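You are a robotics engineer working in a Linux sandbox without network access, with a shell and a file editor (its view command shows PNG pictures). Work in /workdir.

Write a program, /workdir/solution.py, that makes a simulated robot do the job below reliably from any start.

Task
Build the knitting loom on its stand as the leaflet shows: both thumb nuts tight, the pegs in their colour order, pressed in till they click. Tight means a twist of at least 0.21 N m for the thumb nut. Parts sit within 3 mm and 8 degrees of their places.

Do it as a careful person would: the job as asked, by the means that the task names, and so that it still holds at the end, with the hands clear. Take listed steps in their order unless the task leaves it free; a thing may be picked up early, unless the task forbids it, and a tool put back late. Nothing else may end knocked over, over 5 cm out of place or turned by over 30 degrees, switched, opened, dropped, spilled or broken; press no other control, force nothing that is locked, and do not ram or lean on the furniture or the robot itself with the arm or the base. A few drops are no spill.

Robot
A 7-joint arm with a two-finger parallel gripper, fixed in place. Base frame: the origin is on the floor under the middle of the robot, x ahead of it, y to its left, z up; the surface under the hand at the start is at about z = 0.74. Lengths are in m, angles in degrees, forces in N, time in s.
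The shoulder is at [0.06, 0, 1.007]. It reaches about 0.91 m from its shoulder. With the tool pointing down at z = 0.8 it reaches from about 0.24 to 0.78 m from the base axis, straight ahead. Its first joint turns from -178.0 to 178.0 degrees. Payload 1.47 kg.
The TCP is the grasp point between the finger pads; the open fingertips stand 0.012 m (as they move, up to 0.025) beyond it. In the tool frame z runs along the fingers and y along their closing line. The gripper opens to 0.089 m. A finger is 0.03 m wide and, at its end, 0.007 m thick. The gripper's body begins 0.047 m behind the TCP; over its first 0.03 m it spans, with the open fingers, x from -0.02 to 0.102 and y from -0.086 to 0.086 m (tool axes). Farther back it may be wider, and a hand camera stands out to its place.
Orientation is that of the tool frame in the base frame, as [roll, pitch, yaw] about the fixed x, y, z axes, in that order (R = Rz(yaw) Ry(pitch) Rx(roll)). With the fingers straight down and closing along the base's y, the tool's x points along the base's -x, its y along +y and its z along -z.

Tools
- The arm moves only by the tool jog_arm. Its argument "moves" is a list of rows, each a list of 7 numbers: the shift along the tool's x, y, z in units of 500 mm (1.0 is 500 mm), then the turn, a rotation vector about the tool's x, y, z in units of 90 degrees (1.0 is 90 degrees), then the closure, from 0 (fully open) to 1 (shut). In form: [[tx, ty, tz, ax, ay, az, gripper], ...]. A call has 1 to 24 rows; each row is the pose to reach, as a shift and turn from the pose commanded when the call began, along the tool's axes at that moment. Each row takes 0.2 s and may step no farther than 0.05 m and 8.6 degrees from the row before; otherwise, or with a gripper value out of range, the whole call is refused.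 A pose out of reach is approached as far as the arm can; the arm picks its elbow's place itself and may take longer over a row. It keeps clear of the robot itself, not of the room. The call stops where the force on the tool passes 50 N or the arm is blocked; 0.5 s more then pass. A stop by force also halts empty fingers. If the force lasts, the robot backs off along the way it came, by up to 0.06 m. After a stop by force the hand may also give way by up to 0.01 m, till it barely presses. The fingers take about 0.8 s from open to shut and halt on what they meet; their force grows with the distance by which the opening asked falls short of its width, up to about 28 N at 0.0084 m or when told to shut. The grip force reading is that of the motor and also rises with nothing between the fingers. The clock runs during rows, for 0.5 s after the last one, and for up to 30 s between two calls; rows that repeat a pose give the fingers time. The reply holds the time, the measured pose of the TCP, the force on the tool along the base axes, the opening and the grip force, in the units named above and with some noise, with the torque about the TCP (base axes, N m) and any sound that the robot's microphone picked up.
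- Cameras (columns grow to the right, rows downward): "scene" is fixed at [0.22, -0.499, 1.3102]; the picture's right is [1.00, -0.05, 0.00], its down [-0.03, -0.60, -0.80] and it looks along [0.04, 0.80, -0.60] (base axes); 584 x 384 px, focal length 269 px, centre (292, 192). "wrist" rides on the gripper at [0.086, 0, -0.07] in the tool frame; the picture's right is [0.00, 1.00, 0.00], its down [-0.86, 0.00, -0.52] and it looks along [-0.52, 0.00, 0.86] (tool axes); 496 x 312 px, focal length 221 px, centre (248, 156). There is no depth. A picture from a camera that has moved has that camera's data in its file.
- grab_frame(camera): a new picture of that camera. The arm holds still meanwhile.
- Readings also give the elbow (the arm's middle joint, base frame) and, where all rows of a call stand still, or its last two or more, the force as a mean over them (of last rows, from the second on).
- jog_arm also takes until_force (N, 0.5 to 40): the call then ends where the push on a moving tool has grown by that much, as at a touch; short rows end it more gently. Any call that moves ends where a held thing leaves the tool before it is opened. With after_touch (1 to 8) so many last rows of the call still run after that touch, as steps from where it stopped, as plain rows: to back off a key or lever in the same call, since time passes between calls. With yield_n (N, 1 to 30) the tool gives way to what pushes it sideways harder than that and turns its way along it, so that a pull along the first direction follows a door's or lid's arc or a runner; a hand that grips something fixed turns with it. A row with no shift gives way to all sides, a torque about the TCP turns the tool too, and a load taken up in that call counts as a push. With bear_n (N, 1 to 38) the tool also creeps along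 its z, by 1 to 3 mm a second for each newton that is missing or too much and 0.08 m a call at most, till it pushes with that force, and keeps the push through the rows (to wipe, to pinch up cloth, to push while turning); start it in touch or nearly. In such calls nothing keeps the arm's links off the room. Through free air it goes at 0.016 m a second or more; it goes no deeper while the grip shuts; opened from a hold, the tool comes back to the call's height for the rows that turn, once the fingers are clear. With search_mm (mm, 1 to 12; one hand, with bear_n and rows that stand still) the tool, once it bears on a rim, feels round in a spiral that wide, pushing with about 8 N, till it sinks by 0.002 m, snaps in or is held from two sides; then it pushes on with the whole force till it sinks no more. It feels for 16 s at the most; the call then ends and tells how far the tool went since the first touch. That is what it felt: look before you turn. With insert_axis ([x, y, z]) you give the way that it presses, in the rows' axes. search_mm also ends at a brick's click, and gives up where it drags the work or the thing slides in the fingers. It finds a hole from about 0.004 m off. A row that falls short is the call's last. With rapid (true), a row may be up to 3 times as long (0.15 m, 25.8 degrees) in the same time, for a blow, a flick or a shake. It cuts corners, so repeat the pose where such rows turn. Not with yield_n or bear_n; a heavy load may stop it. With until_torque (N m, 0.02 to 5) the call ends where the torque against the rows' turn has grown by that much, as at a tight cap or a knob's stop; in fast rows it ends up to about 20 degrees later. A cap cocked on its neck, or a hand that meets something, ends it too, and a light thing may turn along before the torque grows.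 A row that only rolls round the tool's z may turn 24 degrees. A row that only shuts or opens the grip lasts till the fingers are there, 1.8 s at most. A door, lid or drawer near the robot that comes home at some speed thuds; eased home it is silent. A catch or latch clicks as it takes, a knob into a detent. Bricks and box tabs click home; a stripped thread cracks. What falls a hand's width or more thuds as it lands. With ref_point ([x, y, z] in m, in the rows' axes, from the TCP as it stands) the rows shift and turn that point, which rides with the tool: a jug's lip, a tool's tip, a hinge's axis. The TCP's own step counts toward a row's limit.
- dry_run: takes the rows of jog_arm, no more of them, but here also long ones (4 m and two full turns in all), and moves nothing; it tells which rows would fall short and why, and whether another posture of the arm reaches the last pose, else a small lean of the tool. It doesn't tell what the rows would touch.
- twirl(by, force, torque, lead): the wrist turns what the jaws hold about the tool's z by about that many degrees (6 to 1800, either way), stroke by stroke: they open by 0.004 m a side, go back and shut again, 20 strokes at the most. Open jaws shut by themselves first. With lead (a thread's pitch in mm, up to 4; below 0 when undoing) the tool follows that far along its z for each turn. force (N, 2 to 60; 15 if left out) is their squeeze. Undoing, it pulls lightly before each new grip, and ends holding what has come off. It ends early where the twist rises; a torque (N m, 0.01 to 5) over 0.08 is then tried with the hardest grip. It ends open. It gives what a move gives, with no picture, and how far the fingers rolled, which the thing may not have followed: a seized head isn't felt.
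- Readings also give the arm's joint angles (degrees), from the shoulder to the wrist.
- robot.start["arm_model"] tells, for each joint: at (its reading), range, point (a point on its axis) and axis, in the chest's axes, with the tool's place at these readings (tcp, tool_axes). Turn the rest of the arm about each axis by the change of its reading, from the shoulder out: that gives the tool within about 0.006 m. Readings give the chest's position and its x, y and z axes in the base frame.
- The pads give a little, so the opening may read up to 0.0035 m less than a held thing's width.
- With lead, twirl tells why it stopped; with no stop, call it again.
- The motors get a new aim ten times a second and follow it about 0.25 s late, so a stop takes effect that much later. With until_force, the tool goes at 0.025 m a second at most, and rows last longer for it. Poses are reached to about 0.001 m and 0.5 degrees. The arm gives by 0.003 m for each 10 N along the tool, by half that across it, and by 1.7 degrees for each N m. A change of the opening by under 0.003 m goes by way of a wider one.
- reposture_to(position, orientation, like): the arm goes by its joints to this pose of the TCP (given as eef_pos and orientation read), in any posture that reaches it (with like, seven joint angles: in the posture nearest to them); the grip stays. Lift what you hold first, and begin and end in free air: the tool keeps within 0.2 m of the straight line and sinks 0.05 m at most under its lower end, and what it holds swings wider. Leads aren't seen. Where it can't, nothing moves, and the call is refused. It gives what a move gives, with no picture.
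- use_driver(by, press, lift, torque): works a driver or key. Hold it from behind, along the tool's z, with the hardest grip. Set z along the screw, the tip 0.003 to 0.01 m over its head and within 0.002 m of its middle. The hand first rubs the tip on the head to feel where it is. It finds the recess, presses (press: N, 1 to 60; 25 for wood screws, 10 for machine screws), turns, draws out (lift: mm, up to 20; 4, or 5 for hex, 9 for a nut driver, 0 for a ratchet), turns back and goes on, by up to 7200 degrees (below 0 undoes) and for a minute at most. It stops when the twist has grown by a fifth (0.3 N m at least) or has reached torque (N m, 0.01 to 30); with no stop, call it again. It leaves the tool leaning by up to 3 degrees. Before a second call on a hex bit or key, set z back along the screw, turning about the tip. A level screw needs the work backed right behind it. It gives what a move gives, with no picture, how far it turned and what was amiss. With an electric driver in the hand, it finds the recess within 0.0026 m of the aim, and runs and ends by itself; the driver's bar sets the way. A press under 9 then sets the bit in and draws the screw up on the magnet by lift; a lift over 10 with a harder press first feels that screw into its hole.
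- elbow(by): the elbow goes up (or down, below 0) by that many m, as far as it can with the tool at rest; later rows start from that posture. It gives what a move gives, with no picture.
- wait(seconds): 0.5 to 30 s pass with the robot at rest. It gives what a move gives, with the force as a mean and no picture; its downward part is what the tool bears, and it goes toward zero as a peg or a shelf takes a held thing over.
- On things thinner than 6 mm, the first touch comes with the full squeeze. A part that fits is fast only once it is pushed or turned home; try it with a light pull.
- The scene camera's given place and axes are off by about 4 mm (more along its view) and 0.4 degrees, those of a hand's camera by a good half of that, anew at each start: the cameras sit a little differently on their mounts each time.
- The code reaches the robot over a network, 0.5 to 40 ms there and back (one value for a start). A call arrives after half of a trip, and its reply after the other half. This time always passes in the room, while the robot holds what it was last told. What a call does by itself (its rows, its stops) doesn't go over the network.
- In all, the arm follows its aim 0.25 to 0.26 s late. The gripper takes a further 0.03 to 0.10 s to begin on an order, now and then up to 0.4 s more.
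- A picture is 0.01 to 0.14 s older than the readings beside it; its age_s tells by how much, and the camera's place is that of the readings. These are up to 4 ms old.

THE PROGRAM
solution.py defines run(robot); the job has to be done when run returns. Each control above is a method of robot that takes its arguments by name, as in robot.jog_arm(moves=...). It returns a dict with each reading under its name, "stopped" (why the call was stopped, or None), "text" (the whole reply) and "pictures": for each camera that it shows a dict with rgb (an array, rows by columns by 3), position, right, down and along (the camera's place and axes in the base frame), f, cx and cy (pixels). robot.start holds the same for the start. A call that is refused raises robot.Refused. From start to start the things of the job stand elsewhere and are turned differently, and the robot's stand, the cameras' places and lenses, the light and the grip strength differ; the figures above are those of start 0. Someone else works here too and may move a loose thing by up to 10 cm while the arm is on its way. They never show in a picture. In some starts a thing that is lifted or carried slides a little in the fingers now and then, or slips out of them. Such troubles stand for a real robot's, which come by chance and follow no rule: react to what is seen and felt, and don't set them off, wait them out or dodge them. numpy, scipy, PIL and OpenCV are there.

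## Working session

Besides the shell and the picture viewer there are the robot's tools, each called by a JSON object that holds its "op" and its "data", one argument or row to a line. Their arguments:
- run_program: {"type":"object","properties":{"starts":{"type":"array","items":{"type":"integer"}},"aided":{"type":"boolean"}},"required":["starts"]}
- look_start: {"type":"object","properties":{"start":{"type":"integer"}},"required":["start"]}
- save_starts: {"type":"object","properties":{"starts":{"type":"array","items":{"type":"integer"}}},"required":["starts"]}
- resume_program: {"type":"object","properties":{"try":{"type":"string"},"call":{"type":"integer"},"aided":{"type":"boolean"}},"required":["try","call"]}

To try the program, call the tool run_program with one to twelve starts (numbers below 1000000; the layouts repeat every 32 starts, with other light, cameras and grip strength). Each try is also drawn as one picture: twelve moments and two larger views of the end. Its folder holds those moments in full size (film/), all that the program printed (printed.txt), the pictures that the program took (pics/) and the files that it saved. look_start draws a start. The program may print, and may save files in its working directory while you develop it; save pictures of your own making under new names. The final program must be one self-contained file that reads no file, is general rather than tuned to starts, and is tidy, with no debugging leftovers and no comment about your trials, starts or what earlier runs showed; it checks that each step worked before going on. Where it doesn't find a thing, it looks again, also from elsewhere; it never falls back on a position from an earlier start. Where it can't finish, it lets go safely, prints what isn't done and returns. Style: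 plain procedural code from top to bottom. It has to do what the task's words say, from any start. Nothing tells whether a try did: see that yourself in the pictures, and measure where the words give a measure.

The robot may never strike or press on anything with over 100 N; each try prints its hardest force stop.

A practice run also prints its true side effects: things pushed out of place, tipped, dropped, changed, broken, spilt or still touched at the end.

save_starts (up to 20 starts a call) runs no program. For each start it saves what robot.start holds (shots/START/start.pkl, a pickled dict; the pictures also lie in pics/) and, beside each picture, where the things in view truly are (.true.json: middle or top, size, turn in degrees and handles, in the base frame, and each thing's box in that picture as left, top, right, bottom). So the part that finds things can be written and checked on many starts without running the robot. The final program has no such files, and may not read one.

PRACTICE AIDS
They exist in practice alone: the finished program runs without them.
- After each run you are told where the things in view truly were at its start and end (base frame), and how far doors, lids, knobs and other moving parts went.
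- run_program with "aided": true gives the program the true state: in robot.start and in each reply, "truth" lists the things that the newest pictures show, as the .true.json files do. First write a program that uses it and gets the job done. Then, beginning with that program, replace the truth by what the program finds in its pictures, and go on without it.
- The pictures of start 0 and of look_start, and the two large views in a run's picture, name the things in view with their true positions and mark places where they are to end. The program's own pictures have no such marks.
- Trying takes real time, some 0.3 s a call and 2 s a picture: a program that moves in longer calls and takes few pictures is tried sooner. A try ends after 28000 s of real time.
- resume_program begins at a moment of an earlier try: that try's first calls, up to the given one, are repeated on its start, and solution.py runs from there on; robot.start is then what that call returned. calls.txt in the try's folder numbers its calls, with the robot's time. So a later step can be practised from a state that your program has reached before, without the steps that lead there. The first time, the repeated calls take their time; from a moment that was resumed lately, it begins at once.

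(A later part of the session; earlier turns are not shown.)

```bash
cd /workdir && cat src/a_head.py src/b_room.py src/c_arm.py
```

```text
"""Builds the knitting loom: sleeves, ring, thumb nuts, then the pegs in the leaflet's colour order.

Lengths are in m and angles in degrees. The board frame lies on the table under the middle of the
mat, with u toward the peg racks and v toward the leaflet. A part has a place "p" (the middle of its
lower end as built in) and axes "R" (the third runs from that end to its top).
"""
import functools
import itertools
import re

import cv2
import numpy as np
from scipy import ndimage
from scipy.optimize import least_squares
from scipy.spatial.transform import Rotation

UP = np.array([0.0, 0.0, 1.0])
FULL_OPENING = 0.0888
PAD_HALF = 0.015
WRIST_REACH = 0.73
CAMERA_AT = np.array([0.086, 0.0, -0.07])
CAMERA_AXES = np.array([[0.0, 1.0, 0.0], [-0.85564, 0.0, -0.51758], [-0.51758, 0.0, 0.85564]])

# The kit. Heights on the board count from the table, those of the loom from the stand's top.
MAT_TOP = 0.009
MAT_CHROMA = np.array([0.052, 0.065])
RACK_TOP = 0.022
STAND_TOP = 0.0265
RACK_ROWS = -0.075 + 0.056 * np.arange(4)
RACK_HOLES = np.array([[0.182 + 0.048 * i, v, RACK_TOP] for v in RACK_ROWS for i in range(3)])
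ROD_OFFSET = 0.105
ROD_LENGTH = 0.0875
RING_HEIGHT = 0.014
PEG_ANGLES = np.radians(15 + 30 * np.arange(12))
PEG_HOLES = np.stack([0.055 * np.cos(PEG_ANGLES), 0.055 * np.sin(PEG_ANGLES), np.full(12, RING_HEIGHT)], 1)
PIN_DEPTH = 0.010
PEG_HEAD = 0.041  # the height of a peg's widest part
THREAD_LENGTH = 0.0073
THREAD_PITCH = 1.25  # mm
NUT_TORQUE = 0.3  # N m
COLOURS = ("pink", "teal", "yellow")
STEPS = [("sleeve", "wood"), ("ring", "wood"), ("nut", "yellow")] + [("peg", colour) for colour in COLOURS]
PANEL_AT = np.array([0.134, 0.049, 0.0])  # the leaflet's view from above, on its page
PANEL_SCALE = 0.462

# Round parts as convex pieces, each a list of (height, radius).
PROFILE = {
    "peg": [[(0.0, 0.0022), (0.002, 0.003), (0.010, 0.003)],
            [(0.010, 0.0055), (0.036, 0.0055)],
            [(0.036, 0.0055), (0.041, 0.007), (0.0445, 0.0055), (0.047, 0.002)]],
    "sleeve": [[(0.0, 0.010), (0.055, 0.010)]],
    "nut": [[(0.0, 0.0075), (0.005, 0.0075)], [(0.005, 0.014), (0.014, 0.014)]],
    "rod": [[(0.0, 0.004), (ROD_LENGTH, 0.004)]],
}
LENGTH = {kind: pieces[-1][-1][0] for kind, pieces in PROFILE.items()}
SPACE = {"space": 0.035, "ring space": 0.12}
LEAST_MATCH = {"sleeve": 0.55, "ring": 0.68, "nut": 0.3, "peg": 0.3}  # of a built-in part with its picture

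# Holds: how high the fingertips stand on a part gripped from above; heights and leans for other grips.
TIPS_AT = {"peg": (0.016, 0.028), "sleeve": (0.028, 0.040), "nut": (0.004, 0.006)}
GRIP_AT = {"peg": (0.017, 0.025, 0.040), "sleeve": (0.012, 0.028, 0.043), "nut": (0.0095,)}
LEANS = [side * lean for lean in (15, 30, 45, 60, 70, 90, 110, 120, 135, 150) for side in (1, -1)]
LEAN_COST = {"peg": 10, "sleeve": 90, "nut": 70, "ring": 0}
WIDE_GAP, NARROW_GAP, LEAVE_GAP = 0.010, 0.005, 0.008  # how much wider than a part the fingers open
PUSH_OPENING = 0.007
MOVE_COST = 50
GOOD_ENOUGH = 160

# The first pictures: the board's (u, v) that each aims at, the camera's place from there, and the way of its top.
SURVEY = [((-0.29, -0.02), (0, -0.02, 0.25), None), ((-0.10, -0.11), (0, 0, 0.23), None),
          ((0.06, -0.11), (0, 0, 0.23), None), ((0.22, -0.11), (0, 0, 0.23), None),
          ((0.23, 0.0), (0.08, -0.05, 0.16), 20), ((0.34, -0.02), (0.02, 0, 0.24), None),
          ((0.27, 0.14), (0, -0.02, 0.23), 90), ((0.21, 0.01), (-0.08, 0, 0.17), 170),
          ((0.23, -0.02), (0, -0.15, 0.2), 130), ((0.11, 0.15), (0, -0.03, 0.23), 90),
          ((-0.12, 0.10), (0, -0.02, 0.25), None)]

ARM = {}     # the arm's model
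NOW = {}     # the latest readings, the commanded pose and what is held
ROOM = {}    # where the board, the stand and the leaflet are, and the hand camera's mounting error
PARTS = []   # the loose and the built-in parts


class Trouble(Exception):
    """A step did not work out."""


class GiveUp(Exception):
    """The job can't be finished."""


# ---------------------------------------------------------------- geometry

def unit(v):
    v = np.asarray(v, float)
    return v / np.maximum(np.linalg.norm(v, axis=-1, keepdims=True), 1e-12)


def turn(axis, degrees):
    return Rotation.from_rotvec(np.radians(np.asarray(degrees, float))[..., None] * np.asarray(axis, float)).as_matrix()


def angle(a, b):
    return np.degrees(np.arccos(np.clip((unit(a) * unit(b)).sum(-1), -1, 1)))


def bearing(v):
    return np.degrees(np.arctan2(v[..., 1], v[..., 0]))


def axes_along(axis):
    """Axes whose third is the given one and whose second is level."""
    z = unit(axis)
    y = unit(np.cross(UP, z) + [0, 1e-9, 0])
    return np.stack([np.cross(y, z), y, z], -1)


def grid(*ranges):
    return np.stack(np.meshgrid(*ranges, indexing="ij"), -1).reshape(-1, len(ranges))


def placed(thing, local):
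    return thing["p"] + np.asarray(local, float) @ thing["R"].T


def within(thing, points):
    return (np.asarray(points, float) - thing["p"]) @ thing["R"]


def middle(part):
    return placed(part, [0, 0, LENGTH.get(part["kind"], RING_HEIGHT) / 2])


def outward(point):
    """The level direction from the shoulder to a point."""
    return unit((point - ARM["points"][0]) * [1, 1, 0])


# ---------------------------------------------------------------- what the arm may run into

def solid(thing, centre, half, corner=0.0, bore=0.0, floor=False):
    """A box in a thing's axes, with rounded upright edges and maybe a bore. Fingers may all but touch a floor."""
    return {"p": placed(thing, centre), "R": thing["R"], "half": np.array(half, float),
            "corner": corner, "bore": bore, "floor": floor}


def column(thing, x, y, low, high, radius, bore=0.0):
    return solid(thing, [x, y, (low + high) / 2], [radius, radius, (high - low) / 2], radius, bore)


def distance(body, points):
    local = np.abs(within(body, points))
    x, y = (local[..., :2] - body["half"][:2] + body["corner"]).T
    flat = np.hypot(np.maximum(x, 0), np.maximum(y, 0)) + np.minimum(np.maximum(x, y), 0) - body["corner"]
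    if body["bore"]:
        flat = np.maximum(flat, body["bore"] - np.hypot(local[..., 0], local[..., 1]).T)
    tall = local[..., 2].T - body["half"][2]
    return (np.hypot(np.maximum(flat, 0), np.maximum(tall, 0)) + np.minimum(np.maximum(flat, tall), 0)).T


def part_solids(part):
    if part["kind"] == "ring":
        h = RING_HEIGHT / 2
        return [column(part, 0, 0, 0, RING_HEIGHT, 0.069, 0.040)] + [
            solid(part, [side * 0.09, 0, h], [0.030, 0.014, h], 0.013) for side in (-1, 1)]
    return [column(part, 0, 0, piece[0][0], piece[-1][0], max(r for _, r in piece)) for piece in PROFILE[part["kind"]]]


def furniture():
    """Table, mat, racks, pins and stand."""
    board, stand = ROOM["board"], ROOM["stand"]
    h = (STAND_TOP - MAT_TOP) / 2
    return ([solid(board, [0, 0.2, -0.4], [0.8, 0.4, 0.4], floor=True),
             solid(board, [0.002, 0, 0], [0.31, 0.14, MAT_TOP], floor=True),
             solid(board, [0.002, 0, 0], [0.31, 0.14, MAT_TOP - 0.005]),
             solid(stand, [0, 0, -h], [0.13, 0.075, h], 0.035, floor=True),
             solid(stand, [0, 0, -h - 0.005], [0.13, 0.075, h], 0.035)]
            + [solid(board, [0.23, v, 0], [0.06, 0.012, RACK_TOP]) for v in RACK_ROWS]
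            + [column(board, side * 0.105, -0.095, 0, RACK_TOP, 0.003) for side in (-1, 1)]
            + [column(stand, side * ROD_OFFSET, 0, 0, ROD_LENGTH, 0.004) for side in (-1, 1)])


def obstacles(*but):
    board, page = ROOM["board"], ROOM["page"]
    doubt = page["doubt"]
    bodies = furniture() + [
        solid(page, [0, 0.10, -0.1], [0.21 + 5 * doubt, 0.20 + doubt, 0.1 + doubt]),
        solid(board, [0, 0.56, 0], [2, 0.2, 2]),
        solid(board, [-0.78, 0.2, 0], [0.2, 0.5, 2]),
        solid(board, [0.88, 0.2, 0], [0.2, 0.5, 2]),
        column({"p": ROOM["scene camera"], "R": np.eye(3)}, 0, 0, -0.03, 0.03, 0.03)]
    return bodies + [body for part in PARTS if not any(part is other for other in but) for body in part_solids(part)]


def reach_of_tips(opening):
    """How far the fingertips stand beyond the TCP."""
    return np.sqrt(0.055 ** 2 - (0.035465 - (FULL_OPENING - opening) / 2) ** 2) - 0.030039


def balls(points, radius):
    return np.hstack([np.asarray(points, float), np.full((len(points), 1), radius)])


@functools.lru_cache(64)
def hand(opening):
    """Balls (x, y, z, radius) in the tool's axes that cover fingers, gripper, camera and last link."""
    across = np.linspace(-PAD_HALF, PAD_HALF, 7)
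    boss = 0.0095 * turn([0, 1, 0], np.arange(-90, 91, 30))[:, :, 2] + [0, 0.0155, -0.017]
    finger = np.vstack([
        balls(grid(across, [0, 0.0072], [0]), 0),
        balls(grid([-PAD_HALF, PAD_HALF], [0, 0.0072], -0.005 * np.arange(1, 7)), 0),
        balls(grid(np.linspace(-0.0118, 0.0118, 5), [0.0037], -0.004 - 0.006 * np.arange(6)), 0.0037),
        balls(boss, 0),
        balls(grid([-0.005, 0, 0.005], [0.011], [-0.014, -0.021]), 0.0045),
        balls(grid([-0.008, 0, 0.008], [0.009], [-0.047]), 0.009),
        balls(grid([-0.004, 0.004], [0.008, 0.022], [-0.061]), 0.013),
        balls([[0, 0.034, -0.070]], 0.014)])
    finger[:, 1:3] += [opening / 2, reach_of_tips(opening)]
    link = (finger[-1, 1:3] + [0.035, -0.0895]) / 2
    finger = np.vstack([finger, [0, *link, 0.022]])
    return np.vstack([
        finger, finger * [1, -1, 1, 1],
        balls(grid([-0.016, 0.016], [-0.036, -0.012, 0.012, 0.036], [-0.056]), 0.011),
        balls(grid([0], [-0.026, 0, 0.026], [-0.070]), 0.026),
        balls(grid([0], [-0.022, 0.022], [-0.095, -0.125]), 0.043),
        balls(grid([-0.042], [-0.007, 0.007], [-0.098, -0.118]), 0.020),
        balls([[0.0925, 0, -0.081]], 0.023),
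        balls(np.linspace([0.042, 0, -0.120], [0.075, 0, -0.094], 3), 0.012),
        balls(grid([0], [0], [-0.16, -0.195, -0.23, -0.26]), 0.054)])


def part_balls(part):
    """Balls in a part's own axes that cover it."""
    if part["kind"] == "ring":
        arms = grid([-0.105, -0.08, 0.08, 0.105], [-0.007, 0.007], [0])
        return balls(np.vstack([PEG_HOLES * [0.9, 0.9, 0], PEG_HOLES * [1.1, 1.1, 0], arms]) + [0, 0, 0.007], 0.009)
    if part["kind"] == "nut":
        return balls([[0, 0, 0.007]], 0.015)
    radius = max(r for _, r in PROFILE[part["kind"]][-1])
    return balls(grid([0], [0], np.linspace(radius / 2, LENGTH[part["kind"]] - radius / 2, 6)), radius)


def spread(shape, p, R):
    """The balls of a shape at each of several poses."""
    centres = p[:, None] + shape[:, :3] @ R.transpose(0, 2, 1)
    return np.concatenate([centres, np.broadcast_to(shape[:, 3:], (*centres.shape[:2], 1))], 2)


def clearance(shapes, bodies, enough=0.02):
    """For each row of balls, the least gap to any of the bodies."""
    gaps = np.full(len(shapes), enough)
    small = shapes[0, :, 3] < 0.005
    for group in (shapes[:, small], shapes[:, ~small]):
        if group.size == 0:
            continue
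        low, high = ((group[..., :3] + side * (group[..., 3:] + enough)).T.astype(np.float32, order="C") for side in (-1, 1))
        lowest, highest = low.min((1, 2)), high.max((1, 2))
        for body in bodies:
            extent = np.abs(body["R"]) @ body["half"]
            least, most = (body["p"] - extent).tolist(), (body["p"] + extent).tolist()
            if (lowest > most).any() or (highest < least).any():
                continue
            ball, row = np.nonzero((low[0] < most[0]) & (high[0] > least[0]) & (low[1] < most[1])
                                   & (high[1] > least[1]) & (low[2] < most[2]) & (high[2] > least[2]))
            near = group[row, ball]
            gap = distance(body, near[:, :3]) - near[:, 3]
            if body["floor"]:
                gap[(gap > 0.0005) & (near[:, 3] < 0.005)] = enough
            np.minimum.at(gaps, row, gap)
    return gaps


# ---------------------------------------------------------------- the arm

def learn_arm(start):
    model, chest = start["arm_model"], np.array(start["chest position"])
    limits = np.array(model["range"]) + [6, -6]
    limits[3, 0], limits[5] = 22, [-70, 145]
    ARM.update(at=np.array(model["at"]), limits=limits, points=model["point"] + chest, axes=unit(model["axis"]),
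               tcp=model["tcp"] + chest, frame=np.array(model["tool_axes"]).T)


def forward(q):
    """The tool's places and axes, and the joints' points and axes, for rows of joint angles."""
    R, shift = np.tile(np.eye(3), (len(q), 1, 1)), np.zeros((len(q), 3))
    points, axes = [], []
    for j, (axis, point) in enumerate(zip(ARM["axes"], ARM["points"])):
        points.append(R @ point + shift)
        axes.append(R @ axis)
        R = R @ turn(axis, q[:, j] - ARM["at"][j])
        shift = points[-1] - R @ point
    return R @ ARM["tcp"] + shift, R @ ARM["frame"], np.stack(points, 1), np.stack(axes, 1)


def solve(p, R, q, steps=20):
    """Joint angles near q for rows of tool poses, the upper arm little twisted, and whether they get there."""
    low, high = ARM["limits"].T
    for step in range(steps + 1):
        at, axes_at, points, axes = forward(q)
        left = R @ axes_at.transpose(0, 2, 1)
        spin = (left - left.transpose(0, 2, 1))[:, [2, 0, 1], [1, 2, 0]]
        spin = unit(spin) * np.arctan2(np.linalg.norm(spin, axis=1), np.trace(left, 0, 1, 2) - 1)[:, None]
        error = np.hstack([p - at, 0.3 * spin])
        if step == steps:
            return q, (np.linalg.norm(error, axis=1) < 0.001) & (np.abs(q[:, 6]) < high[6])
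        jacobian = np.concatenate([np.cross(axes, at[:, None] - points), 0.3 * axes], 2)
        pull = np.radians(q) * [0, 0, -0.12, 0, 0, 0, 0] * (step < steps - 6)
        rest = error - np.einsum("nji,nj->ni", jacobian, pull)
        damped = jacobian.transpose(0, 2, 1) @ jacobian + 4e-4 * np.eye(6)
        change = pull + (jacobian @ np.linalg.solve(damped, rest[..., None]))[..., 0]
        q = q + np.degrees(change * np.minimum(1, 0.4 / (np.abs(change).max(1, keepdims=True) + 1e-9)))
        q = np.hstack([np.clip(q[:, :6], low[:6], high[:6]), (q[:, 6:] + 180) % 360 - 180])


def posture(p, R):
    q = np.tile([0.0, 20, 0, 90, 0, 70, 0], (len(p), 1))
    q[:, 0] = bearing(p - 0.25 * R[:, :, 2] - ARM["points"][0])
    between = forward(q)[1].transpose(0, 2, 1) @ R
    q[:, 6] = np.degrees(np.arctan2(between[:, 1, 0] - between[:, 0, 1], between[:, 0, 0] + between[:, 1, 1]))
    return solve(p, R, q)


def awkwardness(q):
    """Grows for a twisted wrist and for a folded or stretched elbow."""
    return (0.5 * np.abs(q[:, 4]) + 0.3 * np.abs(q[:, 6])
            + 3 * np.maximum(q[:, 3] - 145, 0) + 3 * np.maximum(45 - q[:, 3], 0))


def arm_clearance(q, shape, bodies):
    """The least gap of the hand's shape and of the forearm, to the bodies and to the robot's own trunk."""
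    p, R, points, _ = forward(q)
    share = np.linspace(0, 1, 5)[:, None]
    links = np.concatenate([points[:, 3, None] * share + points[:, 4, None] * (1 - share),
                            (points[:, 4] + p - 0.247 * R[:, :, 2])[:, None] / 2], 1)
    links = np.concatenate([links, np.full((*links.shape[:2], 1), 0.07)], 2)
    shapes = np.concatenate([spread(shape, p, R), links], 1)
    shoulder = {"p": ARM["points"][0], "R": np.eye(3)}
    trunk = [column(shoulder, 0, 0, -1.0, -0.25, 0.22), column(shoulder, 0, 0, -0.3, 0.06, 0.12)]
    return np.minimum(clearance(shapes, bodies), clearance(shapes[:, :-5], trunk))


def carried():
    """The hand as it is now, with what it holds."""
    shape, held = hand(round(NOW["opening"], 3)), NOW["held"]
    if held is None:
        return shape
    return np.vstack([shape, spread(part_balls(held["part"]), held["p"][None], held["R"][None])[0]])


def effort(stops):
    """How far the joints turn along a row of postures, and more for each stop, most of all for a folded elbow."""
    return np.linalg.norm(np.diff(stops, axis=0), axis=1).sum() + np.sum(20 + 8 * np.maximum(stops[:, 3] - 145, 0))


def route(goal):
    """Postures between here and the goal such that straight joint moves through them touch nothing."""
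    shape, bodies = carried(), obstacles(NOW["held"] and NOW["held"]["part"])
    ends = np.array([NOW["q"], goal])
    needed = min(0.016, arm_clearance(ends, shape, bodies).min() - 0.002)
    anchors = np.vstack([ends, ends.mean(0)])
    p, R = forward(anchors)[:2]
    ways = [[]]
    for rise, back in ((0.04, 0), (0.08, 0.02), (0.13, 0.06), (0.05, 0.12), (0.2, 0.15), (0.1, 0.2), (0.28, 0.25)):
        aims = p + rise * UP - back * outward(p)
        aims[2, 2] = max(aims[2, 2], aims[:2, 2].max())
        lifted = solve(aims, R, anchors, 12)[0]
        lifted[:, 3], lifted[:, 6] = np.minimum(lifted[:, 3], 155), anchors[:, 6]
        first, last, between = lifted
        ways += [[between], [first], [last], [first, last], [first, between, last]]
    first, last = (np.array([q[0] + q[2], -5, 0, 105, 0, 65, q[6]]) for q in ends)
    ways += [[(first + last) / 2], [first, last], [lifted[0], first, last, lifted[1]]]
    for stops in sorted((np.array([ends[0], *way, goal]) for way in ways), key=effort):
        path = np.vstack([np.linspace(a, b, 3 + int(np.abs((b - a) * [2, 2, 2, 2, 1, 1, 0.5]).max() / 3))
                          for a, b in zip(stops, stops[1:])])
        if arm_clearance(path, shape, bodies).min() >= needed:
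            return [stop for a, b in zip(stops, stops[1:]) for stop in legs(a, b)]
    raise Trouble("there is no free way for the arm")


def legs(a, b):
    """Halves a joint move until the tool keeps near a straight line."""
    path = forward(np.linspace(a, b, 9))[0]
    astray = np.linalg.norm(path - np.linspace(path[0], path[-1], 9), axis=1).max()
    if astray < 0.13 and path[:, 2].min() > path[[0, -1], 2].min() - 0.03:
        return [b]
    return legs(a, (a + b) / 2) + legs((a + b) / 2, b)


def note(reply, aim=None):
    """Keeps a reply's readings. Without an aim, the arm is commanded to where it is."""
    NOW.update(reply=reply, p=np.array(reply["eef_pos"]), q=np.array(reply["joint angles"]),
               R=Rotation.from_euler("xyz", reply["orientation"], degrees=True).as_matrix(),
               opening=reply["gripper_width"])
    NOW["aim"], NOW["aim axes"] = aim or (NOW["p"], NOW["R"])
    NOW["clicked"] = NOW.get("clicked") or bool(re.search("heard.*(snap|click)", reply["text"]))
    return reply


def travel(robot, q, p, R):
    """Goes by the joints to a posture with that tool pose. A leg that the arm refuses is jogged slowly."""
    stops = route(q)
    poses = list(zip(*forward(np.array(stops))[:2]))[:-1] + [(p, R)]
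    for stop, (place, axes) in zip(stops, poses):
        angles = Rotation.from_matrix(axes).as_euler("xyz", degrees=True)
        try:
            reply = robot.reposture_to(position=place.tolist(), orientation=angles.tolist(), like=stop.tolist())
            note(reply, None if reply["stopped"] else (place, axes))
        except robot.Refused:
            log("refused", NOW["q"].round(), stop.round()) #dev
            for pose in [*zip(*forward(np.linspace(NOW["q"], stop, 5)[1:-1])[:2]), (place, axes)]:
                if not move(robot, *pose, until_force=10):
                    break
            st("jogged", place); log(NOW["q"].round()) #dev
        if np.linalg.norm(NOW["p"] - place) > (0.01 if place is p else 0.04):
            raise Trouble("the arm was stopped on its way")


def approach(robot, stance):
    """Travels to the start of a stance's way in. A stance that can't be got to is noted as failed."""
    try:
        travel(robot, stance["q"], stance["p"] + stance["way"], stance["R"])
    except Trouble:
        ROOM["failed"].append((stance["p"], stance["R"]))
        raise


def move(robot, p, R=None, opening=None, step=0.04, rest=0, **options):
    """Moves the tool on a straight line, and tells whether it got there unhindered."""
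    if opening is not None:
        NOW["grip"] = float(np.clip(1 - opening / FULL_OPENING, 0, 1))
    start, axes = NOW["aim"], NOW["aim axes"]
    R = axes if R is None else R
    shift, spin = (p - start) @ axes, Rotation.from_matrix(axes.T @ R).as_rotvec(degrees=True)
    count = int(max(1, np.ceil(np.linalg.norm(shift) / step), np.ceil(np.linalg.norm(spin) / 8)))
    if count + rest > 24:
        halfway = axes @ Rotation.from_rotvec(spin / 2, degrees=True).as_matrix()
        return (move(robot, (start + p) / 2, halfway, None, step, 0, **options)
                and move(robot, p, R, None, step, rest, **options))
    shares = np.minimum(np.arange(1, count + rest + 1) / count, 1)
    rows = [[*(share * shift / 0.5).tolist(), *(share * spin / 90).tolist(), NOW["grip"]] for share in shares]
    reply = robot.jog_arm(moves=rows, **options)
    free = not reply["stopped"] and "out of reach" not in reply["text"]
    note(reply, (np.array(p, float), R) if free else None)
    return free


def feel_down(robot):
    """Presses lightly straight down, and feels round in a spiral if the held part stands on an edge."""
    height = NOW["p"][2]
    move(robot, NOW["aim"] - 0.006 * UP, step=0.001, until_force=4)
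    st("again", None, height - NOW["p"][2]) #dev
    if NOW["p"][2] > height - 0.002:
        note(robot.jog_arm(moves=[[0] * 6 + [NOW["grip"]]] * 3, bear_n=6, search_mm=3,
                           insert_axis=(-UP @ NOW["aim axes"]).tolist()))


def set_opening(robot, opening):
    move(robot, NOW["aim"], opening=opening, rest=1)


def servo(robot, p):
    """Makes up for what the arm falls short of a near point by."""
    for _ in range(4):
        error = p - NOW["p"]
        if np.linalg.norm(error * [1, 1, 0.7]) < 0.0006 or np.linalg.norm(NOW["reply"]["ft_force"]) > 4:
            return
        move(robot, NOW["aim"] + 0.7 * error)
```

```bash
cd /workdir && cat src/d_cam.py src/e_cal.py
```

```text
# ---------------------------------------------------------------- pictures

def project(view, points):
    local = (np.asarray(points) - view["position"]) @ view["axes"].T
    return view["centre"] + view["f"] * local[..., :2] / np.maximum(local[..., 2:], 1e-3)


def rays(view, pixels):
    flat = (np.asarray(pixels, float) - view["centre"]) / view["f"]
    return unit(flat @ view["axes"][:2] + view["axes"][2])


def on_plane(view, pixels, point, normal=UP):
    ways = rays(view, pixels)
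    return view["position"] + ways * ((point - view["position"]) @ normal / (ways @ normal))[..., None]


def sample(image, pixels):
    """The image's values at an array of pixel places; 0 outside."""
    flat = np.clip(pixels, -9, 9999).astype(np.float32).reshape(-1, 2)
    rows = np.resize(flat, (len(flat) // 1024 + 1, 1024, 2))
    values = cv2.remap(image, rows[..., 0], rows[..., 1], cv2.INTER_LINEAR)
    return values.reshape(-1, *image.shape[2:])[:len(flat)].reshape(*pixels.shape[:-1], *image.shape[2:])


def as_view(picture):
    return {"rgb": picture["rgb"].astype(np.float32), "f": picture["f"], "position": np.array(picture["position"]),
            "centre": np.array([picture["cx"], picture["cy"]]) - 0.5,
            "axes": np.array([picture["right"], picture["down"], picture["along"]])}


def find_stand_roughly(view):
    """The stand's pose from the red-brown patch of its size in a picture, or None."""
    xs, ys = np.arange(-0.3, 1.0, 0.004), np.arange(-0.9, 0.9, 0.004)
    seen = sample(view["rgb"], project(view, grid(xs, ys, [0.74 + STAND_TOP]))).reshape(len(xs), len(ys), 3)
    tints, usual = -np.diff(np.log(seen + 4)), np.median(-np.diff(np.log(view["rgb"] + 4)), (0, 1))
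    red, yellow = np.moveaxis(tints - usual, -1, 0)
    best, stand = 0.07, None
    for least in (0.10, 0.13, 0.16, 0.19, 0.23, 0.28):
        mask = ((red > least) & (red > 0.9 * yellow) & (seen[..., 0] > 46)).astype(np.uint8)
        mask = cv2.morphologyEx(cv2.morphologyEx(mask, cv2.MORPH_CLOSE, np.ones((3, 3))), cv2.MORPH_OPEN, np.ones((7, 7)))
        for contour in cv2.findContours(mask, cv2.RETR_EXTERNAL, cv2.CHAIN_APPROX_NONE)[0]:
            (j, i), size, slant = cv2.minAreaRect(contour)
            hollow = 1 - cv2.contourArea(contour) / (size[0] * size[1] + 1)
            misfit = abs(max(size) * 0.004 - 0.26) + abs(min(size) * 0.004 - 0.15) + 0.05 * hollow
            if misfit < best:
                p = np.array([xs[0] + i * 0.004, ys[0] + j * 0.004, 0.74 + STAND_TOP])
                R = turn(UP, (90 if size[0] >= size[1] else 0) - slant)
                best, stand = misfit, {"p": p, "R": R if R[:, 1] @ outward(p) > 0 else R @ turn(UP, 180)}
    return stand


def page_at(u, v, yaw, doubt):
    """The leaflet's printed face: x to the right and y up the page from the middle of its lower edge."""
    board = ROOM["board"]
    return {"p": placed(board, [u, v, 0]), "R": board["R"] @ turn(UP, yaw) @ turn([1, 0, 0], 63), "doubt": doubt}


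def aim_camera(robot, target, offset, side=None):
    """Brings the hand camera to target + offset, or nearer the robot if it must, facing the target.

    The picture's top points about along side, or wherever the arm has least to travel."""
    shape, bodies = carried(), obstacles(NOW["held"] and NOW["held"]["part"])
    for back, rise in ((0, 0), (0.03, 0.02), (0.07, 0.03), (0.12, 0.04), (0.18, 0.06), (0.26, 0.08)):
        eye = target + offset - back * outward(target) + rise * UP
        R = axes_along(target - eye) @ turn(UP, np.arange(0, 360, 15)) @ CAMERA_AXES
        p = eye - R @ CAMERA_AT
        q, fine = posture(p, R)
        fine &= arm_clearance(q, shape, bodies) > 0.018
        cost = np.abs(q - NOW["q"]).max(1) + awkwardness(q)
        if side is not None:
            cost += 5 * angle(-R @ CAMERA_AXES[1], side)
        for k in sorted(np.flatnonzero(fine), key=lambda k: cost[k])[:3]:
            try:
                return travel(robot, q[k], p[k], R[k])
            except Trouble:
                continue
    raise Trouble("the camera can't be brought to a view")


def shadow(view, shape):
    """The pixels that a row of balls covers."""
    mask = np.zeros(view["rgb"].shape[:2], np.uint8)
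    depth = (shape[:, :3] - view["position"]) @ view["axes"][2]
    for pixel, radius, far in zip(project(view, shape[:, :3]), shape[:, 3], depth):
        if far > radius + 0.01:
            stretch = np.hypot(1, min(1, np.linalg.norm(pixel - view["centre"]) / view["f"]))
            size = stretch * view["f"] * (radius + 0.002) / np.sqrt(far ** 2 - radius ** 2)
            cv2.circle(mask, np.round(pixel).astype(int).tolist(), int(size + 2), 1, -1)
    return mask


def take_picture(robot):
    """A picture of the hand camera; "open" is 1 where the hand doesn't hide the room."""
    note(robot.wait(seconds=0.5), (NOW["aim"], NOW["aim axes"]))
    view = as_view(robot.grab_frame(camera="wrist")["pictures"]["wrist"])
    view["tool"] = {"p": NOW["p"], "R": NOW["R"]}
    view["open"] = 1 - shadow(view, spread(carried(), NOW["p"][None], NOW["R"][None])[0]).astype(np.float32)
    return prepared(view) if "gains" in ROOM else view


def shows(view, points):
    """Which points the picture shows well, with some room around them."""
    room = cv2.erode(view["open"], np.ones((21, 21)), borderValue=0)
    near = np.linalg.norm(points - view["position"], axis=-1) < 0.4
    return (sample(room, project(view, points)) > 0.5) & near & (angle(view["position"] - points, UP) < 52)


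def cover(robot, views, points, most):
    """Takes more pictures until two show each of the points."""
    counts = sum(shows(view, points).astype(int) for view in views) + np.zeros(len(points), int)
    for _ in range(most):
        wanting = points[counts < 2]
        if len(wanting) == 0:
            break
        close = np.linalg.norm(wanting[:, None] - wanting, axis=2) < 0.11
        group = close[close.sum(1).argmax()]
        target = wanting[group].mean(0)
        others = [view["position"] for view in views if shows(view, target[None])[0]] or [target + outward(target)]
        try:
            aim_camera(robot, target, 0.24 * UP + 0.04 * unit((target - others[-1]) * [1, 1, 0]))
        except Trouble:
            counts[np.flatnonzero(counts < 2)[group]] = 2
            continue
        views.append(take_picture(robot))
        counts += shows(views[-1], points)


def find_bias(views):
    """The shift and turn, fixed in the room, by which the camera's stated pose differs from the tool's readings."""
    slopes = np.vstack([np.hstack([view["tool"]["R"], np.eye(3)]) for view in views])
    shifts = [view["position"] - placed(view["tool"], CAMERA_AT) for view in views]
    turns = Rotation.from_matrix([view["axes"].T @ CAMERA_AXES @ view["tool"]["R"].T for view in views]).as_rotvec()
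    return np.linalg.lstsq(slopes, np.column_stack([np.ravel(shifts), turns.ravel()]), rcond=None)[0][3:].T


def remounted(view, mount):
    """The view without that bias, and with the camera shifted and turned on its mount."""
    shift, spin = ROOM["bias"]
    axes = view["axes"] @ Rotation.from_rotvec(spin).as_matrix()
    return dict(view, position=view["position"] - shift + mount[:3] @ axes,
                axes=Rotation.from_rotvec(mount[3:]).as_matrix() @ axes)


def flatten(view, image, thing, corner, step, size):
    """The image as it lies on a plane of a thing's axes: columns go along x and rows along y, from a corner."""
    lens = np.array([[view["f"], 0, view["centre"][0]], [0, view["f"], view["centre"][1]], [0, 0, 1]])
    plane = np.column_stack([step * thing["R"][:, :2], placed(thing, corner) - view["position"]])
    return cv2.warpPerspective(image, lens @ view["axes"] @ plane, size, flags=cv2.INTER_LINEAR | cv2.WARP_INVERSE_MAP)


def find_holes(view, thing, centre, half, radius=0.003):
    """The pixels of the round dark holes in the wood, on a plane of a thing's axes around a centre."""
    step = 0.0005
    corner = np.asarray(centre) - [half, half, 0]
    red = flatten(view, view["rgb"][..., 0] * view["open"], thing, corner, step, [int(2 * half / step)] * 2)
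    k = int(2.3 * radius / step)
    r = np.hypot(*np.mgrid[-k:k + 1, -k:k + 1]) * step
    pattern = np.clip((r - radius) / 0.001 + 0.5, 0, 1).astype(np.float32)
    match = np.pad(cv2.matchTemplate(red, pattern, cv2.TM_CCOEFF_NORMED), k)
    found = []
    for i, j in zip(*np.nonzero((match > 0.7) & (match == cv2.dilate(match, np.ones((k, k)))))):
        window = np.s_[i - k:i + k + 1, j - k:j + k + 1]
        rim = red[window][(r > 1.6 * radius) & (r < 2.1 * radius)]
        wood, hole = np.median(rim), np.median(red[window][r < 0.5 * radius])
        if hole < 0.62 * wood and rim.min() > 0.65 * wood:
            weight = np.clip((0.8 * wood + 0.2 * hole - red[window]) / (0.5 * (wood - hole)), 0, 1) * (r < 1.7 * radius)
            down, across = ndimage.center_of_mass(weight)
            found.append(project(view, placed(thing, corner + step * np.array([j - k + across, i - k + down, 0]))))
    return np.reshape(found, (-1, 2))


def match_pattern(seen, pattern, yaws, tolerance):
    """The level pose that puts most of a pattern's points on seen ones, and how many those are."""
    best, pose = 0, None
    for yaw in yaws:
        turned = pattern @ turn(UP, yaw).T
        shifts = (seen[:, None] - turned).reshape(-1, 3)
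        apart = np.linalg.norm(shifts[:, None] - shifts, axis=2)
        votes = np.maximum(1 - (apart / tolerance) ** 2, 0)
        k = votes.sum(1).argmax()
        if votes[k].sum() > best:
            best, pose = votes[k].sum(), {"p": votes[k] @ shifts / votes[k].sum(), "R": turn(UP, yaw)}
    return pose, best


def pair_up(view, pixels, thing, pattern, tolerance):
    """The pattern's points and the pixels that show them."""
    seen = on_plane(view, pixels, placed(thing, pattern[0]), thing["R"][:, 2])
    apart = np.linalg.norm(seen[:, None] - placed(thing, pattern), axis=2)
    near = apart.min(1) < tolerance
    return pattern[apart.argmin(1)[near]], pixels[near]


def nudged(thing, change):
    """A pose shifted by change[:3] and turned by the rotation vector change[3:]."""
    return dict(thing, p=thing["p"] + change[:3], R=Rotation.from_rotvec(change[3:]).as_matrix() @ thing["R"])


def calibrate(views):
    """Finds the board's pose and the camera's mounting error from the racks' holes. Tells whether it could."""
    rough, ROOM["bias"] = ROOM["board"], find_bias(views)
    centre = RACK_HOLES.mean(0)
    holes = [find_holes(view, rough, centre, 0.15) for view in views]
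    seen = np.vstack([on_plane(view, pixels, placed(rough, centre)) for view, pixels in zip(views, holes)])
    if len(seen) < 30:
        return False
    board = match_pattern(seen, RACK_HOLES, bearing(rough["R"][:, 0]) + np.arange(-6, 7), 0.006)[0]
    pairs = [pair_up(view, pixels, board, RACK_HOLES, 0.008) for view, pixels in zip(views, holes)]

    def board_at(x):
        return nudged(board, np.r_[x[6:9], 0, 0, x[9]])

    def misfit(x):
        return np.concatenate([(project(remounted(view, x[:6]), placed(board_at(x), points)) - pixels).ravel()
                               for view, (points, pixels) in zip(views, pairs)])

    result = least_squares(misfit, np.zeros(10), loss="cauchy", f_scale=0.3, x_scale=0.001)
    if len(result.fun) < 60 or np.median(np.abs(result.fun)) > 0.4:
        return False
    ROOM.update(board=board_at(result.x), mount=result.x[:6])
    return True
```

```bash
cd /workdir && cat src/f_find.py
```

```text
# ---------------------------------------------------------------- finding the parts

def chroma(rgb):
    """Log red over green, and log green over blue."""
    return -np.diff(np.log(rgb + 6))


def balance_white(views):
    """Takes the camera's colour cast from the mat, which is too dark to be overexposed."""
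    mat = placed(ROOM["board"], grid(np.arange(-0.29, 0.15, 0.01), np.arange(-0.12, -0.04, 0.01), [MAT_TOP]))
    seen = [sample(view["rgb"], project(view, mat[shows(view, mat)])) for view in views]
    red, yellow = np.median(chroma(np.vstack(seen)), 0) - MAT_CHROMA
    ROOM["gains"] = np.exp([-red, 0, yellow]).astype(np.float32)


def ramp(value, low, high):
    return np.clip((value - low) / (high - low), 0, 1).astype(np.float32)


def true_colours(rgb):
    """A picture without its cast. An overexposed channel is raised to what it would be on white, wood or yellow."""
    r, g, b = np.moveaxis(rgb * ROOM["gains"], -1, 0)
    over_r, over_g, over_b = np.moveaxis(ramp(rgb, 238, 250), -1, 0)
    g = g + over_g * np.maximum(b - g, 0)
    warmth = np.clip((g + 6) / (b + 6), 1, 1.5) ** (0.55 * (1 - over_b))
    g = g + over_g * np.maximum(r / warmth - g, 0)
    return np.dstack([r + over_r * np.maximum(g * warmth - r, 0), g, b + over_b * np.maximum(g - b, 0)])


def prepared(view):
    """The view from its true place, with a soft mask for each of the kit's colours."""
    rgb = cv2.GaussianBlur(true_colours(view["rgb"]), None, 0.5)
    red, yellow = np.moveaxis(chroma(rgb), -1, 0)
    gold = ramp(yellow - 1.2 * np.abs(red), 0.17, 0.31)
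    ruddy = ramp(red - 0.75 * yellow, -0.01, 0.05)
    cores = {"pink": ramp(red - 1.5 * yellow, 0.09, 0.25), "teal": ramp(-red, 0.07, 0.22), "yellow": gold,
             "wood": ramp(yellow, 0.14, 0.24) * (1 - ruddy) * (1 - gold),
             "brown": ramp(red, 0.12, 0.20) * ramp(yellow, 0.03, 0.10) * ruddy}
    r, g, b = np.moveaxis(rgb, -1, 0)
    masks = {}
    for name, strength in (("pink", r - g), ("teal", g - r), ("yellow", r - b), ("wood", r - b), ("brown", r - g)):
        # An edge lies where the colour has half its strength, whatever the brightness behind it.
        edge = ramp(strength / np.maximum(cv2.dilate(strength, np.ones((5, 5))), 4), 0.25, 0.7)
        others = np.minimum(sum(core for other, core in cores.items() if other != name), 1)
        masks[name] = np.minimum(edge, np.maximum(cores[name], cv2.dilate(cores[name], np.ones((3, 3))) * (1 - others)))
    pixels = np.dstack(np.meshgrid(*map(np.arange, red.shape[::-1])))
    glare = cv2.dilate(ramp(view["rgb"][..., :2].min(2), 238, 250), np.ones((3, 3)))
    return dict(remounted(view, ROOM["mount"]), masks=masks, glare=glare, steep=rays(view, pixels)[..., 2] < -0.47)


def rounded(x, y, corner, heights):
    """Points around a rounded rectangle at some heights."""
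    angles = np.radians(np.arange(7.5, 360, 15))
    around = np.stack([np.cos(angles), np.sin(angles)], 1)
    outline = corner * around + np.sign(around) * [x - corner, y - corner]
    return np.array([[*point, z] for z in heights for point in outline])


@functools.lru_cache
def convex_pieces(kind):
    """A thing's shape as sets of points with convex hulls."""
    if kind in SPACE:
        return [rounded(SPACE[kind], SPACE[kind], SPACE[kind], [-0.015, 0.025])]
    if kind == "stand":
        return [rounded(0.13, 0.075, 0.035, [-0.002, -0.010])]
    if kind == "page":
        return [grid([-0.21, 0.21], [0, 0.12], [0])]
    if kind == "panel":
        return [rounded(0.13, 0.075, 0.035, [0]) * PANEL_SCALE]
    if kind == "board":
        return ([rounded(0.06, 0.012, 0, [MAT_TOP, RACK_TOP]) + [0.23, v, 0] for v in RACK_ROWS]
                + [rounded(0.003, 0.003, 0.003, [MAT_TOP, RACK_TOP]) + [side * 0.105, -0.095, 0] for side in (-1, 1)])
    if kind == "ring":
        edges = np.stack([rounded(r, r, r, [z]) for r in (0.041, 0.069) for z in (0, RING_HEIGHT)], 1)
        return ([np.vstack([edges[k - 1], edges[k]]) for k in range(24)]
                + [rounded(0.03, 0.014, 0.014, [0, RING_HEIGHT]) + [side * 0.09, 0, 0] for side in (-1, 1)])
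    return [np.vstack([rounded(r, r, r, [z]) for z, r in piece]) for piece in PROFILE[kind]]


def silhouette(view, thing, corner=(0, 0), size=None, fine=1):
    """The share of each pixel of a window that a thing covers."""
    size = size or view["open"].shape[::-1]
    image = np.zeros((size[1] * fine, size[0] * fine), np.uint8)
    for piece in convex_pieces(thing["kind"]):
        pixels = ((project(view, placed(thing, piece)) - corner + 0.5) * fine - 0.5) * 16
        if np.abs(pixels).max() < 1e5:
            cv2.fillConvexPoly(image, cv2.convexHull(np.round(pixels).astype(np.int32)), 255, shift=4)
    return cv2.resize(image, size, interpolation=cv2.INTER_AREA).astype(np.float32) / 255


def evidence(view, colour, known, corner=(0, 0), size=None):
    """A colour's mask in a window, and how much each pixel counts: little where something else may be in front."""
    size = size or view["open"].shape[::-1]
    window = np.s_[corner[1]:corner[1] + size[1], corner[0]:corner[0] + size[0]]
    masks = {name: mask[window] for name, mask in view["masks"].items()}
    other = np.minimum(sum(mask for name, mask in masks.items() if name not in (colour, "brown")), 1)
    mask, weight = masks[colour], view["open"][window] * (1 - 0.8 * other)
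    if colour == "brown":
        weight = view["open"][window] * (1 - cv2.dilate(other, np.ones((3, 3))))
    if colour == "yellow":  # In the shade, yellow takes on the colour of wood.
        mask, weight = np.minimum(mask + masks["wood"], 1), weight * (1 - 0.85 * view["glare"][window])
    for thing in known:
        if colour in (thing["colour"], "brown"):
            weight = weight * (1 - cv2.dilate(silhouette(view, thing, corner, size), np.ones((5, 5))))
        elif (colour, thing["colour"]) == ("yellow", "wood"):
            weight = weight * (1 - cv2.dilate(silhouette(view, thing, corner, size), np.ones((5, 5))) * masks["wood"])
    return mask, weight


def windows(thing, views, known, most=6):
    """For the views that show a thing best: the view, a window around it, and the evidence in there."""
    found = []
    for view in views:
        pixels = project(view, placed(thing, np.vstack(convex_pieces(thing["kind"]))))
        low = np.maximum(pixels.min(0) - 12, 0).astype(int).tolist()
        size = tuple((np.minimum(pixels.max(0) + 13, view["open"].shape[::-1]).astype(int) - low).tolist())
        if min(size) > 20 and np.linalg.norm(view["position"] - thing["p"]) < 0.45:
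            worth = sample(view["open"], project(view, middle(thing) + 0.6 * (placed(thing, convex_pieces(thing["kind"])[0]) - middle(thing)))).mean()
            found.append((worth / np.linalg.norm(view["position"] - thing["p"]), view, low, size))
    found.sort(key=lambda entry: -entry[0])
    return [(view, low, size, *evidence(view, thing["colour"], known, low, size)) for _, view, low, size in found[:most]]


def pivoted(thing, change):
    """A pose nudged about the thing's middle."""
    moved = nudged(thing, change)
    return dict(moved, p=moved["p"] + middle(thing) + change[:3] - middle(moved))


def gap_below(part, bodies):
    """How far a part hangs over what would carry it."""
    points = placed(part, np.vstack(convex_pieces(part["kind"])))
    return min(distance(body, points).min() for body in bodies)


def fit_outline(thing, seen, freedom, blurs=(2.5, 2.5, 1.2, 1.2, 0.7, 0.7), floors=()):
    """Moves a thing so that its outline meets its colour's mask, and so that it touches the floors.

    freedom holds the likely shifts (m) and turns (radians) along the base axes."""
    steps = np.array([0.0005] * 3 + [0.0005 / LENGTH.get(thing["kind"], 0.2) * 2] * 3)
    change = np.zeros(6)
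    for blur in blurs:
        poses = [pivoted(thing, change + step) for step in np.vstack([np.zeros(6), np.diag(steps)])]
        normal, pull = np.diag(1.0 / np.square(freedom)), -change / np.square(freedom)
        for view, corner, size, mask, weight in seen:
            drawn = [silhouette(view, pose, corner, size, 4) for pose in poses]
            counted = weight * cv2.dilate(drawn[0], np.ones((int(3 * blur) * 2 + 1,) * 2))
            misfits = np.array([cv2.GaussianBlur((mask - image) * counted, None, blur).ravel() for image in drawn])
            slopes = (misfits[0] - misfits[1:]) / steps[:, None]
            normal, pull = normal + 4 * slopes @ slopes.T, pull + 4 * slopes @ misfits[0]
        if floors:
            gaps = np.array([gap_below(pose, floors) for pose in poses]) / 0.00015
            slopes = (gaps[0] - gaps[1:]) / steps
            normal, pull = normal + np.outer(slopes, slopes), pull + slopes * gaps[0]
        change = change + np.clip(np.linalg.solve(normal, pull), -10 * steps, 10 * steps)
    return pivoted(thing, change)


def agreement(thing, seen):
    """How well a thing's outline and the masks agree, from 0 to 1, and in how many views' worth it shows."""
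    both = either = shown = 0.0
    for view, corner, size, mask, weight in seen:
        drawn = silhouette(view, thing, corner, size, 2)
        counted = weight * cv2.dilate(drawn, np.ones((9, 9)))
        both += (np.minimum(drawn, mask) * counted).sum()
        either += (np.maximum(drawn, mask) * counted).sum()
        pixels = project(view, placed(thing, np.vstack(convex_pieces(thing["kind"])))).astype(np.float32)
        shown += (drawn * weight).sum() / cv2.contourArea(cv2.convexHull(pixels))
    return both / max(either, 1), shown


def guess_pose(kind, colour, seed, seen):
    """The pose near a point that best covers the colour's masks, by trial."""
    rng = np.random.default_rng(0)
    length, radius = LENGTH[kind], max(r for piece in PROFILE[kind] for _, r in piece)
    heights, radii = np.vstack(PROFILE[kind]).T
    along = np.linspace(0.001, length - 0.001, 24)
    inside = np.interp(along, heights, radii)[:, None] * 0.8 * turn(UP, 137.5 * np.arange(24))[:, 0]
    inside[:, 2] = along - length / 2
    axes = rng.normal(size=(1500, 3)) * np.repeat([[1, 1, 1], [1, 1, 0.05], [0, 0, 1]], 500, 0)
    centres = seed + rng.normal(size=(1500, 3)) * 0.006
    for scatter in (1, 0.6, 0.3, 0):
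        points = centres[:, None] + inside @ axes_along(axes).transpose(0, 2, 1)
        score = 0
        for view, corner, _, mask, weight in seen:
            slant = np.radians(angle(axes, seed - view["position"]))
            area = 1.6 * radius * length * np.sin(slant) + 3 * radius ** 2 * np.abs(np.cos(slant))
            score = score + area * sample((mask - 0.5) * weight, project(view, points) - corner).mean(1)
        best = np.repeat(np.argsort(-score)[:30], 20)
        centres = centres[best] + rng.normal(size=(600, 3)) * 0.003 * scatter
        axes = unit(unit(axes[best]) + rng.normal(size=(600, 3)) * 0.2 * scatter)
    return [{"kind": kind, "colour": colour, "built": False, "p": centres[0] - axis * length / 2, "R": axes_along(axis)}
            for axis in (axes[0], -axes[0])[:1 if kind == "sleeve" else 2]]


def supports():
    """What a loose part may rest on."""
    return furniture() + [body for part in PARTS if part["kind"] == "ring" for body in part_solids(part)]


def floor_under(points):
    """The height of the table, the mat or the stand under each point."""
    heights = np.full(len(points), ROOM["board"]["p"][2])
    for body in furniture():
        if body["floor"]:
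            over = distance(body, points * [1, 1, 0] + body["p"][2] * UP) < 0
            heights[over] = np.maximum(heights[over], body["p"][2] + body["half"][2])
    return heights


def standing(part, spot):
    """The poses in which a part may stand on a spot: upright, and a nut also upside down."""
    poses = [dict(part, p=spot, R=np.eye(3))]
    return poses + [dict(part, p=spot + LENGTH["nut"] * UP, R=axes_along(-UP))] * (part["kind"] == "nut")


def settled(part, seen):
    """A part that stands on an end, for all the pictures tell, is set exactly so. Gives the part and its merit."""
    if part["kind"] == "sleeve" and part["R"][2, 2] < 0:
        part = dict(part, p=placed(part, [0, 0, LENGTH["sleeve"]]), R=axes_along(-part["R"][:, 2]))
    options = [(part, agreement(part, seen)[0])]
    if abs(part["R"][2, 2]) > 0.75:
        for pose in standing(part, np.r_[middle(part)[:2], floor_under(middle(part)[None])[0]]):
            pose = fit_outline(pose, seen, [0.005, 0.005] + [1e-6] * 4, (2.0, 1.0, 0.7, 0.7))
            options.append((pose, agreement(pose, seen)[0] + 0.03))
    DEBUG.append((part["kind"], [round(o[1], 3) for o in options])) #dev
    part, merit = max(options, key=lambda option: option[1])
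    rival = max((other for pose, other in options if pose["R"][2, 2] * part["R"][2, 2] < -0.5), default=0)
    return dict(part, unsure=part["kind"] == "nut" and rival > merit - 0.04), merit


def likely_points(views, layers):
    """The points over the table where most of the views show a colour."""
    board, step = ROOM["board"], 0.003
    corner, size, heights = [-0.52, -0.21], (335, 190), np.arange(0.006, 0.11, 0.007)
    total = np.zeros((len(heights), size[1], size[0], 2), np.float32)
    for view, layer in zip(views, layers):
        for k, height in enumerate(heights):
            total[k] += flatten(view, layer, board, [*corner, height], step, size)
    k, i, j = np.nonzero(total[..., 0] > 0.3 * (total[..., 1] + 0.7))
    points = placed(board, np.stack([corner[0] + step * j, corner[1] + step * i, heights[k]], 1))
    x, _, ahead = within(ROOM["page"], points).T
    low = np.min([distance(body, points) for body in supports()], 0) < 0.045
    return points[low & ((ahead > 0.004) | (np.abs(x) > 0.21))]


def colour_layers(views, colour):
    """For each view, what speaks for a colour that no known thing explains, and what the view can tell at all."""
    layers = []
    for view in views:
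        weight = evidence(view, colour, fixtures() + PARTS)[1]
        printed = silhouette(view, dict(ROOM["page"], kind="page"))
        layer = np.dstack([view["masks"][colour] * weight * (1 - 0.6 * printed), view["open"] * np.maximum(weight, 0.5)])
        layers.append(cv2.GaussianBlur(layer, None, 2) * view["steep"][..., None])
    return layers


def missing(colour):
    """The kinds of part of a colour of which fewer are known than the kit has."""
    kit = {"wood": {"sleeve": 2}, "yellow": {"peg": 4, "nut": 2}}.get(colour, {"peg": 4})
    return [kind for kind, count in kit.items() if sum(p["kind"] == kind and p["colour"] == colour for p in PARTS) < count]


def fixtures():
    return [dict(ROOM["board"], kind="board", colour="wood")]


def part_near(seed, colour, views):
    """The missing part that best explains a colour near a point, its merit, and in how many views' worth it shows."""
    space = {"kind": "space", "colour": colour, "p": seed - 0.007 * UP, "R": np.eye(3)}
    seen = windows(space, views, fixtures() + PARTS)
    floors = [body for body in supports() if distance(body, seed[None])[0] < 0.06]
    if not seen or not floors:
        return None, 0, 0
    fits = [fit_outline(pose, seen, [0.02] * 3 + [1] * 3, (2.5, 2.0, 1.2), floors)
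            for kind in missing(colour) for pose in guess_pose(kind, colour, seed, seen)]
    part = max(fits, key=lambda pose: agreement(pose, seen)[0])
    part, merit = settled(fit_outline(part, seen, [0.02] * 3 + [1] * 3, (1.2, 0.7, 0.7), floors), seen)
    doubled = any(distance(body, middle(part)[None])[0] < 0.003 for other in PARTS for body in part_solids(other))
    return part, 0 if doubled else merit, agreement(part, seen)[1]


def find_parts(views, least):
    """Adds to PARTS the missing pegs, nuts and sleeves that match the views that well. Gives the doubtful places."""
    places = []
    for colour in ("pink", "teal", "wood", "yellow"):
        if not missing(colour):
            continue
        layers = colour_layers(views, colour)
        points, doubtful = likely_points(views, layers), []
        for _ in range(12):
            votes = sum(sample(layer, project(view, points)) for view, layer in zip(views, layers))
            share = votes[:, 0] / (votes[:, 1] + 0.7)
            if not missing(colour) or share.max(initial=0) < 0.3:
                break
            seed = points[share.argmax()]
            points = points[(share > 0.3) & (np.linalg.norm(points - seed, axis=1) > 0.012)]
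            part, merit, shown = part_near(seed, colour, views)
            DEBUG.append((colour, part and part["kind"], share.max(), merit, shown, part)) #dev
            if merit > 0.8 and shown > 1.4 and not part["unsure"]:
                PARTS.append(part)
                layers = colour_layers(views, colour)
            elif merit > 0.4:
                doubtful.append((merit, part))
                points = points[np.linalg.norm(points - middle(part), axis=1) > 0.02]
        for _, part in sorted(doubtful, key=lambda entry: -entry[0]):
            merit, shown = agreement(part, windows(part, views, fixtures() + PARTS))
            needed = least + 0.08 * (colour == "wood") + (part["unsure"] and least > 0.7)
            if part["kind"] in missing(colour) and merit > needed and shown > 1.1:
                PARTS.append(part)
            elif missing(colour):
                places.append(middle(part))
    return places
DEBUG=[] #dev


def ring_in_sight(view, ring):
    holes = placed(ring, PEG_HOLES)
    return (sample(view["open"], project(view, holes)) * (np.linalg.norm(holes - view["position"], axis=1) < 0.4)).any()


def fit_holes(ring, views, freedom):
    """The ring's pose from the empty peg holes in the views, and how many of them were seen."""
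    start, count = ring, 0
    for tolerance in (0.008, 0.003):
        pairs = [(view, *pair_up(view, find_holes(view, ring, [0, 0, RING_HEIGHT], 0.075), ring, PEG_HOLES, tolerance))
                 for view in views if ring_in_sight(view, ring)]

        def misfit(change):
            holes = [project(view, placed(nudged(start, change), points)) - pixels for view, points, pixels in pairs]
            return np.concatenate([0.2 * change / freedom, *(x.ravel() for x in holes)])

        ring = nudged(start, least_squares(misfit, np.zeros(6), loss="soft_l1", f_scale=0.3, x_scale=freedom).x)
        count = sum(len(points) for _, points, _ in pairs)
    return ring, count


def find_ring(views, height):
    """Adds the ring to PARTS if the views show it with its top near that height: twelve holes and two arms."""
    board = ROOM["board"]
    best, ring = 5.5, None
    for view in views:
        centre = within(board, on_plane(view, view["centre"], board["p"])) + [0, 0, height]
        seen = on_plane(view, find_holes(view, board, centre, 0.16), placed(board, centre))
        pose, count = match_pattern(seen, PEG_HOLES, np.arange(0, 30, 3), 0.006) if len(seen) > 5 else (None, 0)
        if count > best:
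            best, ring = count, dict(pose, kind="ring", colour="wood", built=False)
    if ring is None:
        return
    ring = fit_holes(ring, views, np.array([0.01] * 3 + [0.1] * 3))[0]
    options = [dict(ring, R=ring["R"] @ turn(UP, 30 * k)) for k in range(6)]
    seen = windows(dict(ring, kind="ring space"), views, fixtures())
    PARTS.append(max(options, key=lambda option: agreement(option, seen)[0]))


def fit_stand(views, freedom=0.02):
    """The stand's pose from its outline, how well that matches, and in how many views' worth it shows."""
    stand = dict(ROOM["stand"], kind="stand", colour="brown")
    for blurs in ((5, 5, 2.5), (1.2, 0.7, 0.7)):
        seen = windows(stand, views, PARTS, 4)
        stand = fit_outline(stand, seen, [freedom, freedom, 1e-6, 1e-6, 1e-6, 10 * freedom], blurs)
    return stand, *agreement(stand, seen)


def read_leaflet(views):
    """Finds the leaflet by its view from above, and reads each hole's colour there. Tells whether it could."""
    page = page_at(0, 0.183, 0, 0)
    shifts = grid(np.arange(-0.15, 0.22, 0.003), np.arange(-0.015, 0.016, 0.005), [0]) @ ROOM["board"]["R"].T
    rims = [placed(page, PANEL_AT + rounded(0.13 + more, 0.075 + more, 0.035 + more, [0]) * PANEL_SCALE)
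            for more in (-0.008, 0.008)]
    inner, outer = (sum(sample(view["masks"]["brown"], project(view, rim + shifts[:, None])).mean(1) for view in views)
                    for rim in rims)
    panel = {"kind": "panel", "colour": "brown", "p": placed(page, PANEL_AT) + shifts[(inner - outer).argmax()], "R": page["R"]}
    views = [view for view in views if sample(view["open"], project(view, placed(panel, convex_pieces("panel")[0]))).min() > 0.5]
    if not views:
        return False
    panel = fit_outline(panel, windows(panel, views, []), [0.02, 0.02, 0.002, 1e-6, 1e-6, 0.05])
    spots = placed(panel, PEG_HOLES * [PANEL_SCALE, PANEL_SCALE, 0])
    plan = np.full(12, "yellow")
    for colour in ("pink", "teal"):
        strength = np.mean([sample(cv2.blur(view["masks"][colour], (3, 3)), project(view, spots)) for view in views], 0)
        order = np.argsort(-strength)
        DEBUG.append(strength[order[3:5]]) #dev
        if strength[order[3]] < 2 * strength[order[4]] + 0.05:
            return False
        plan[order[:4]] = colour
    ROOM.update(plan=plan.tolist(), page={"p": placed(panel, -PANEL_AT), "R": panel["R"], "doubt": 0.003})
    return True
```

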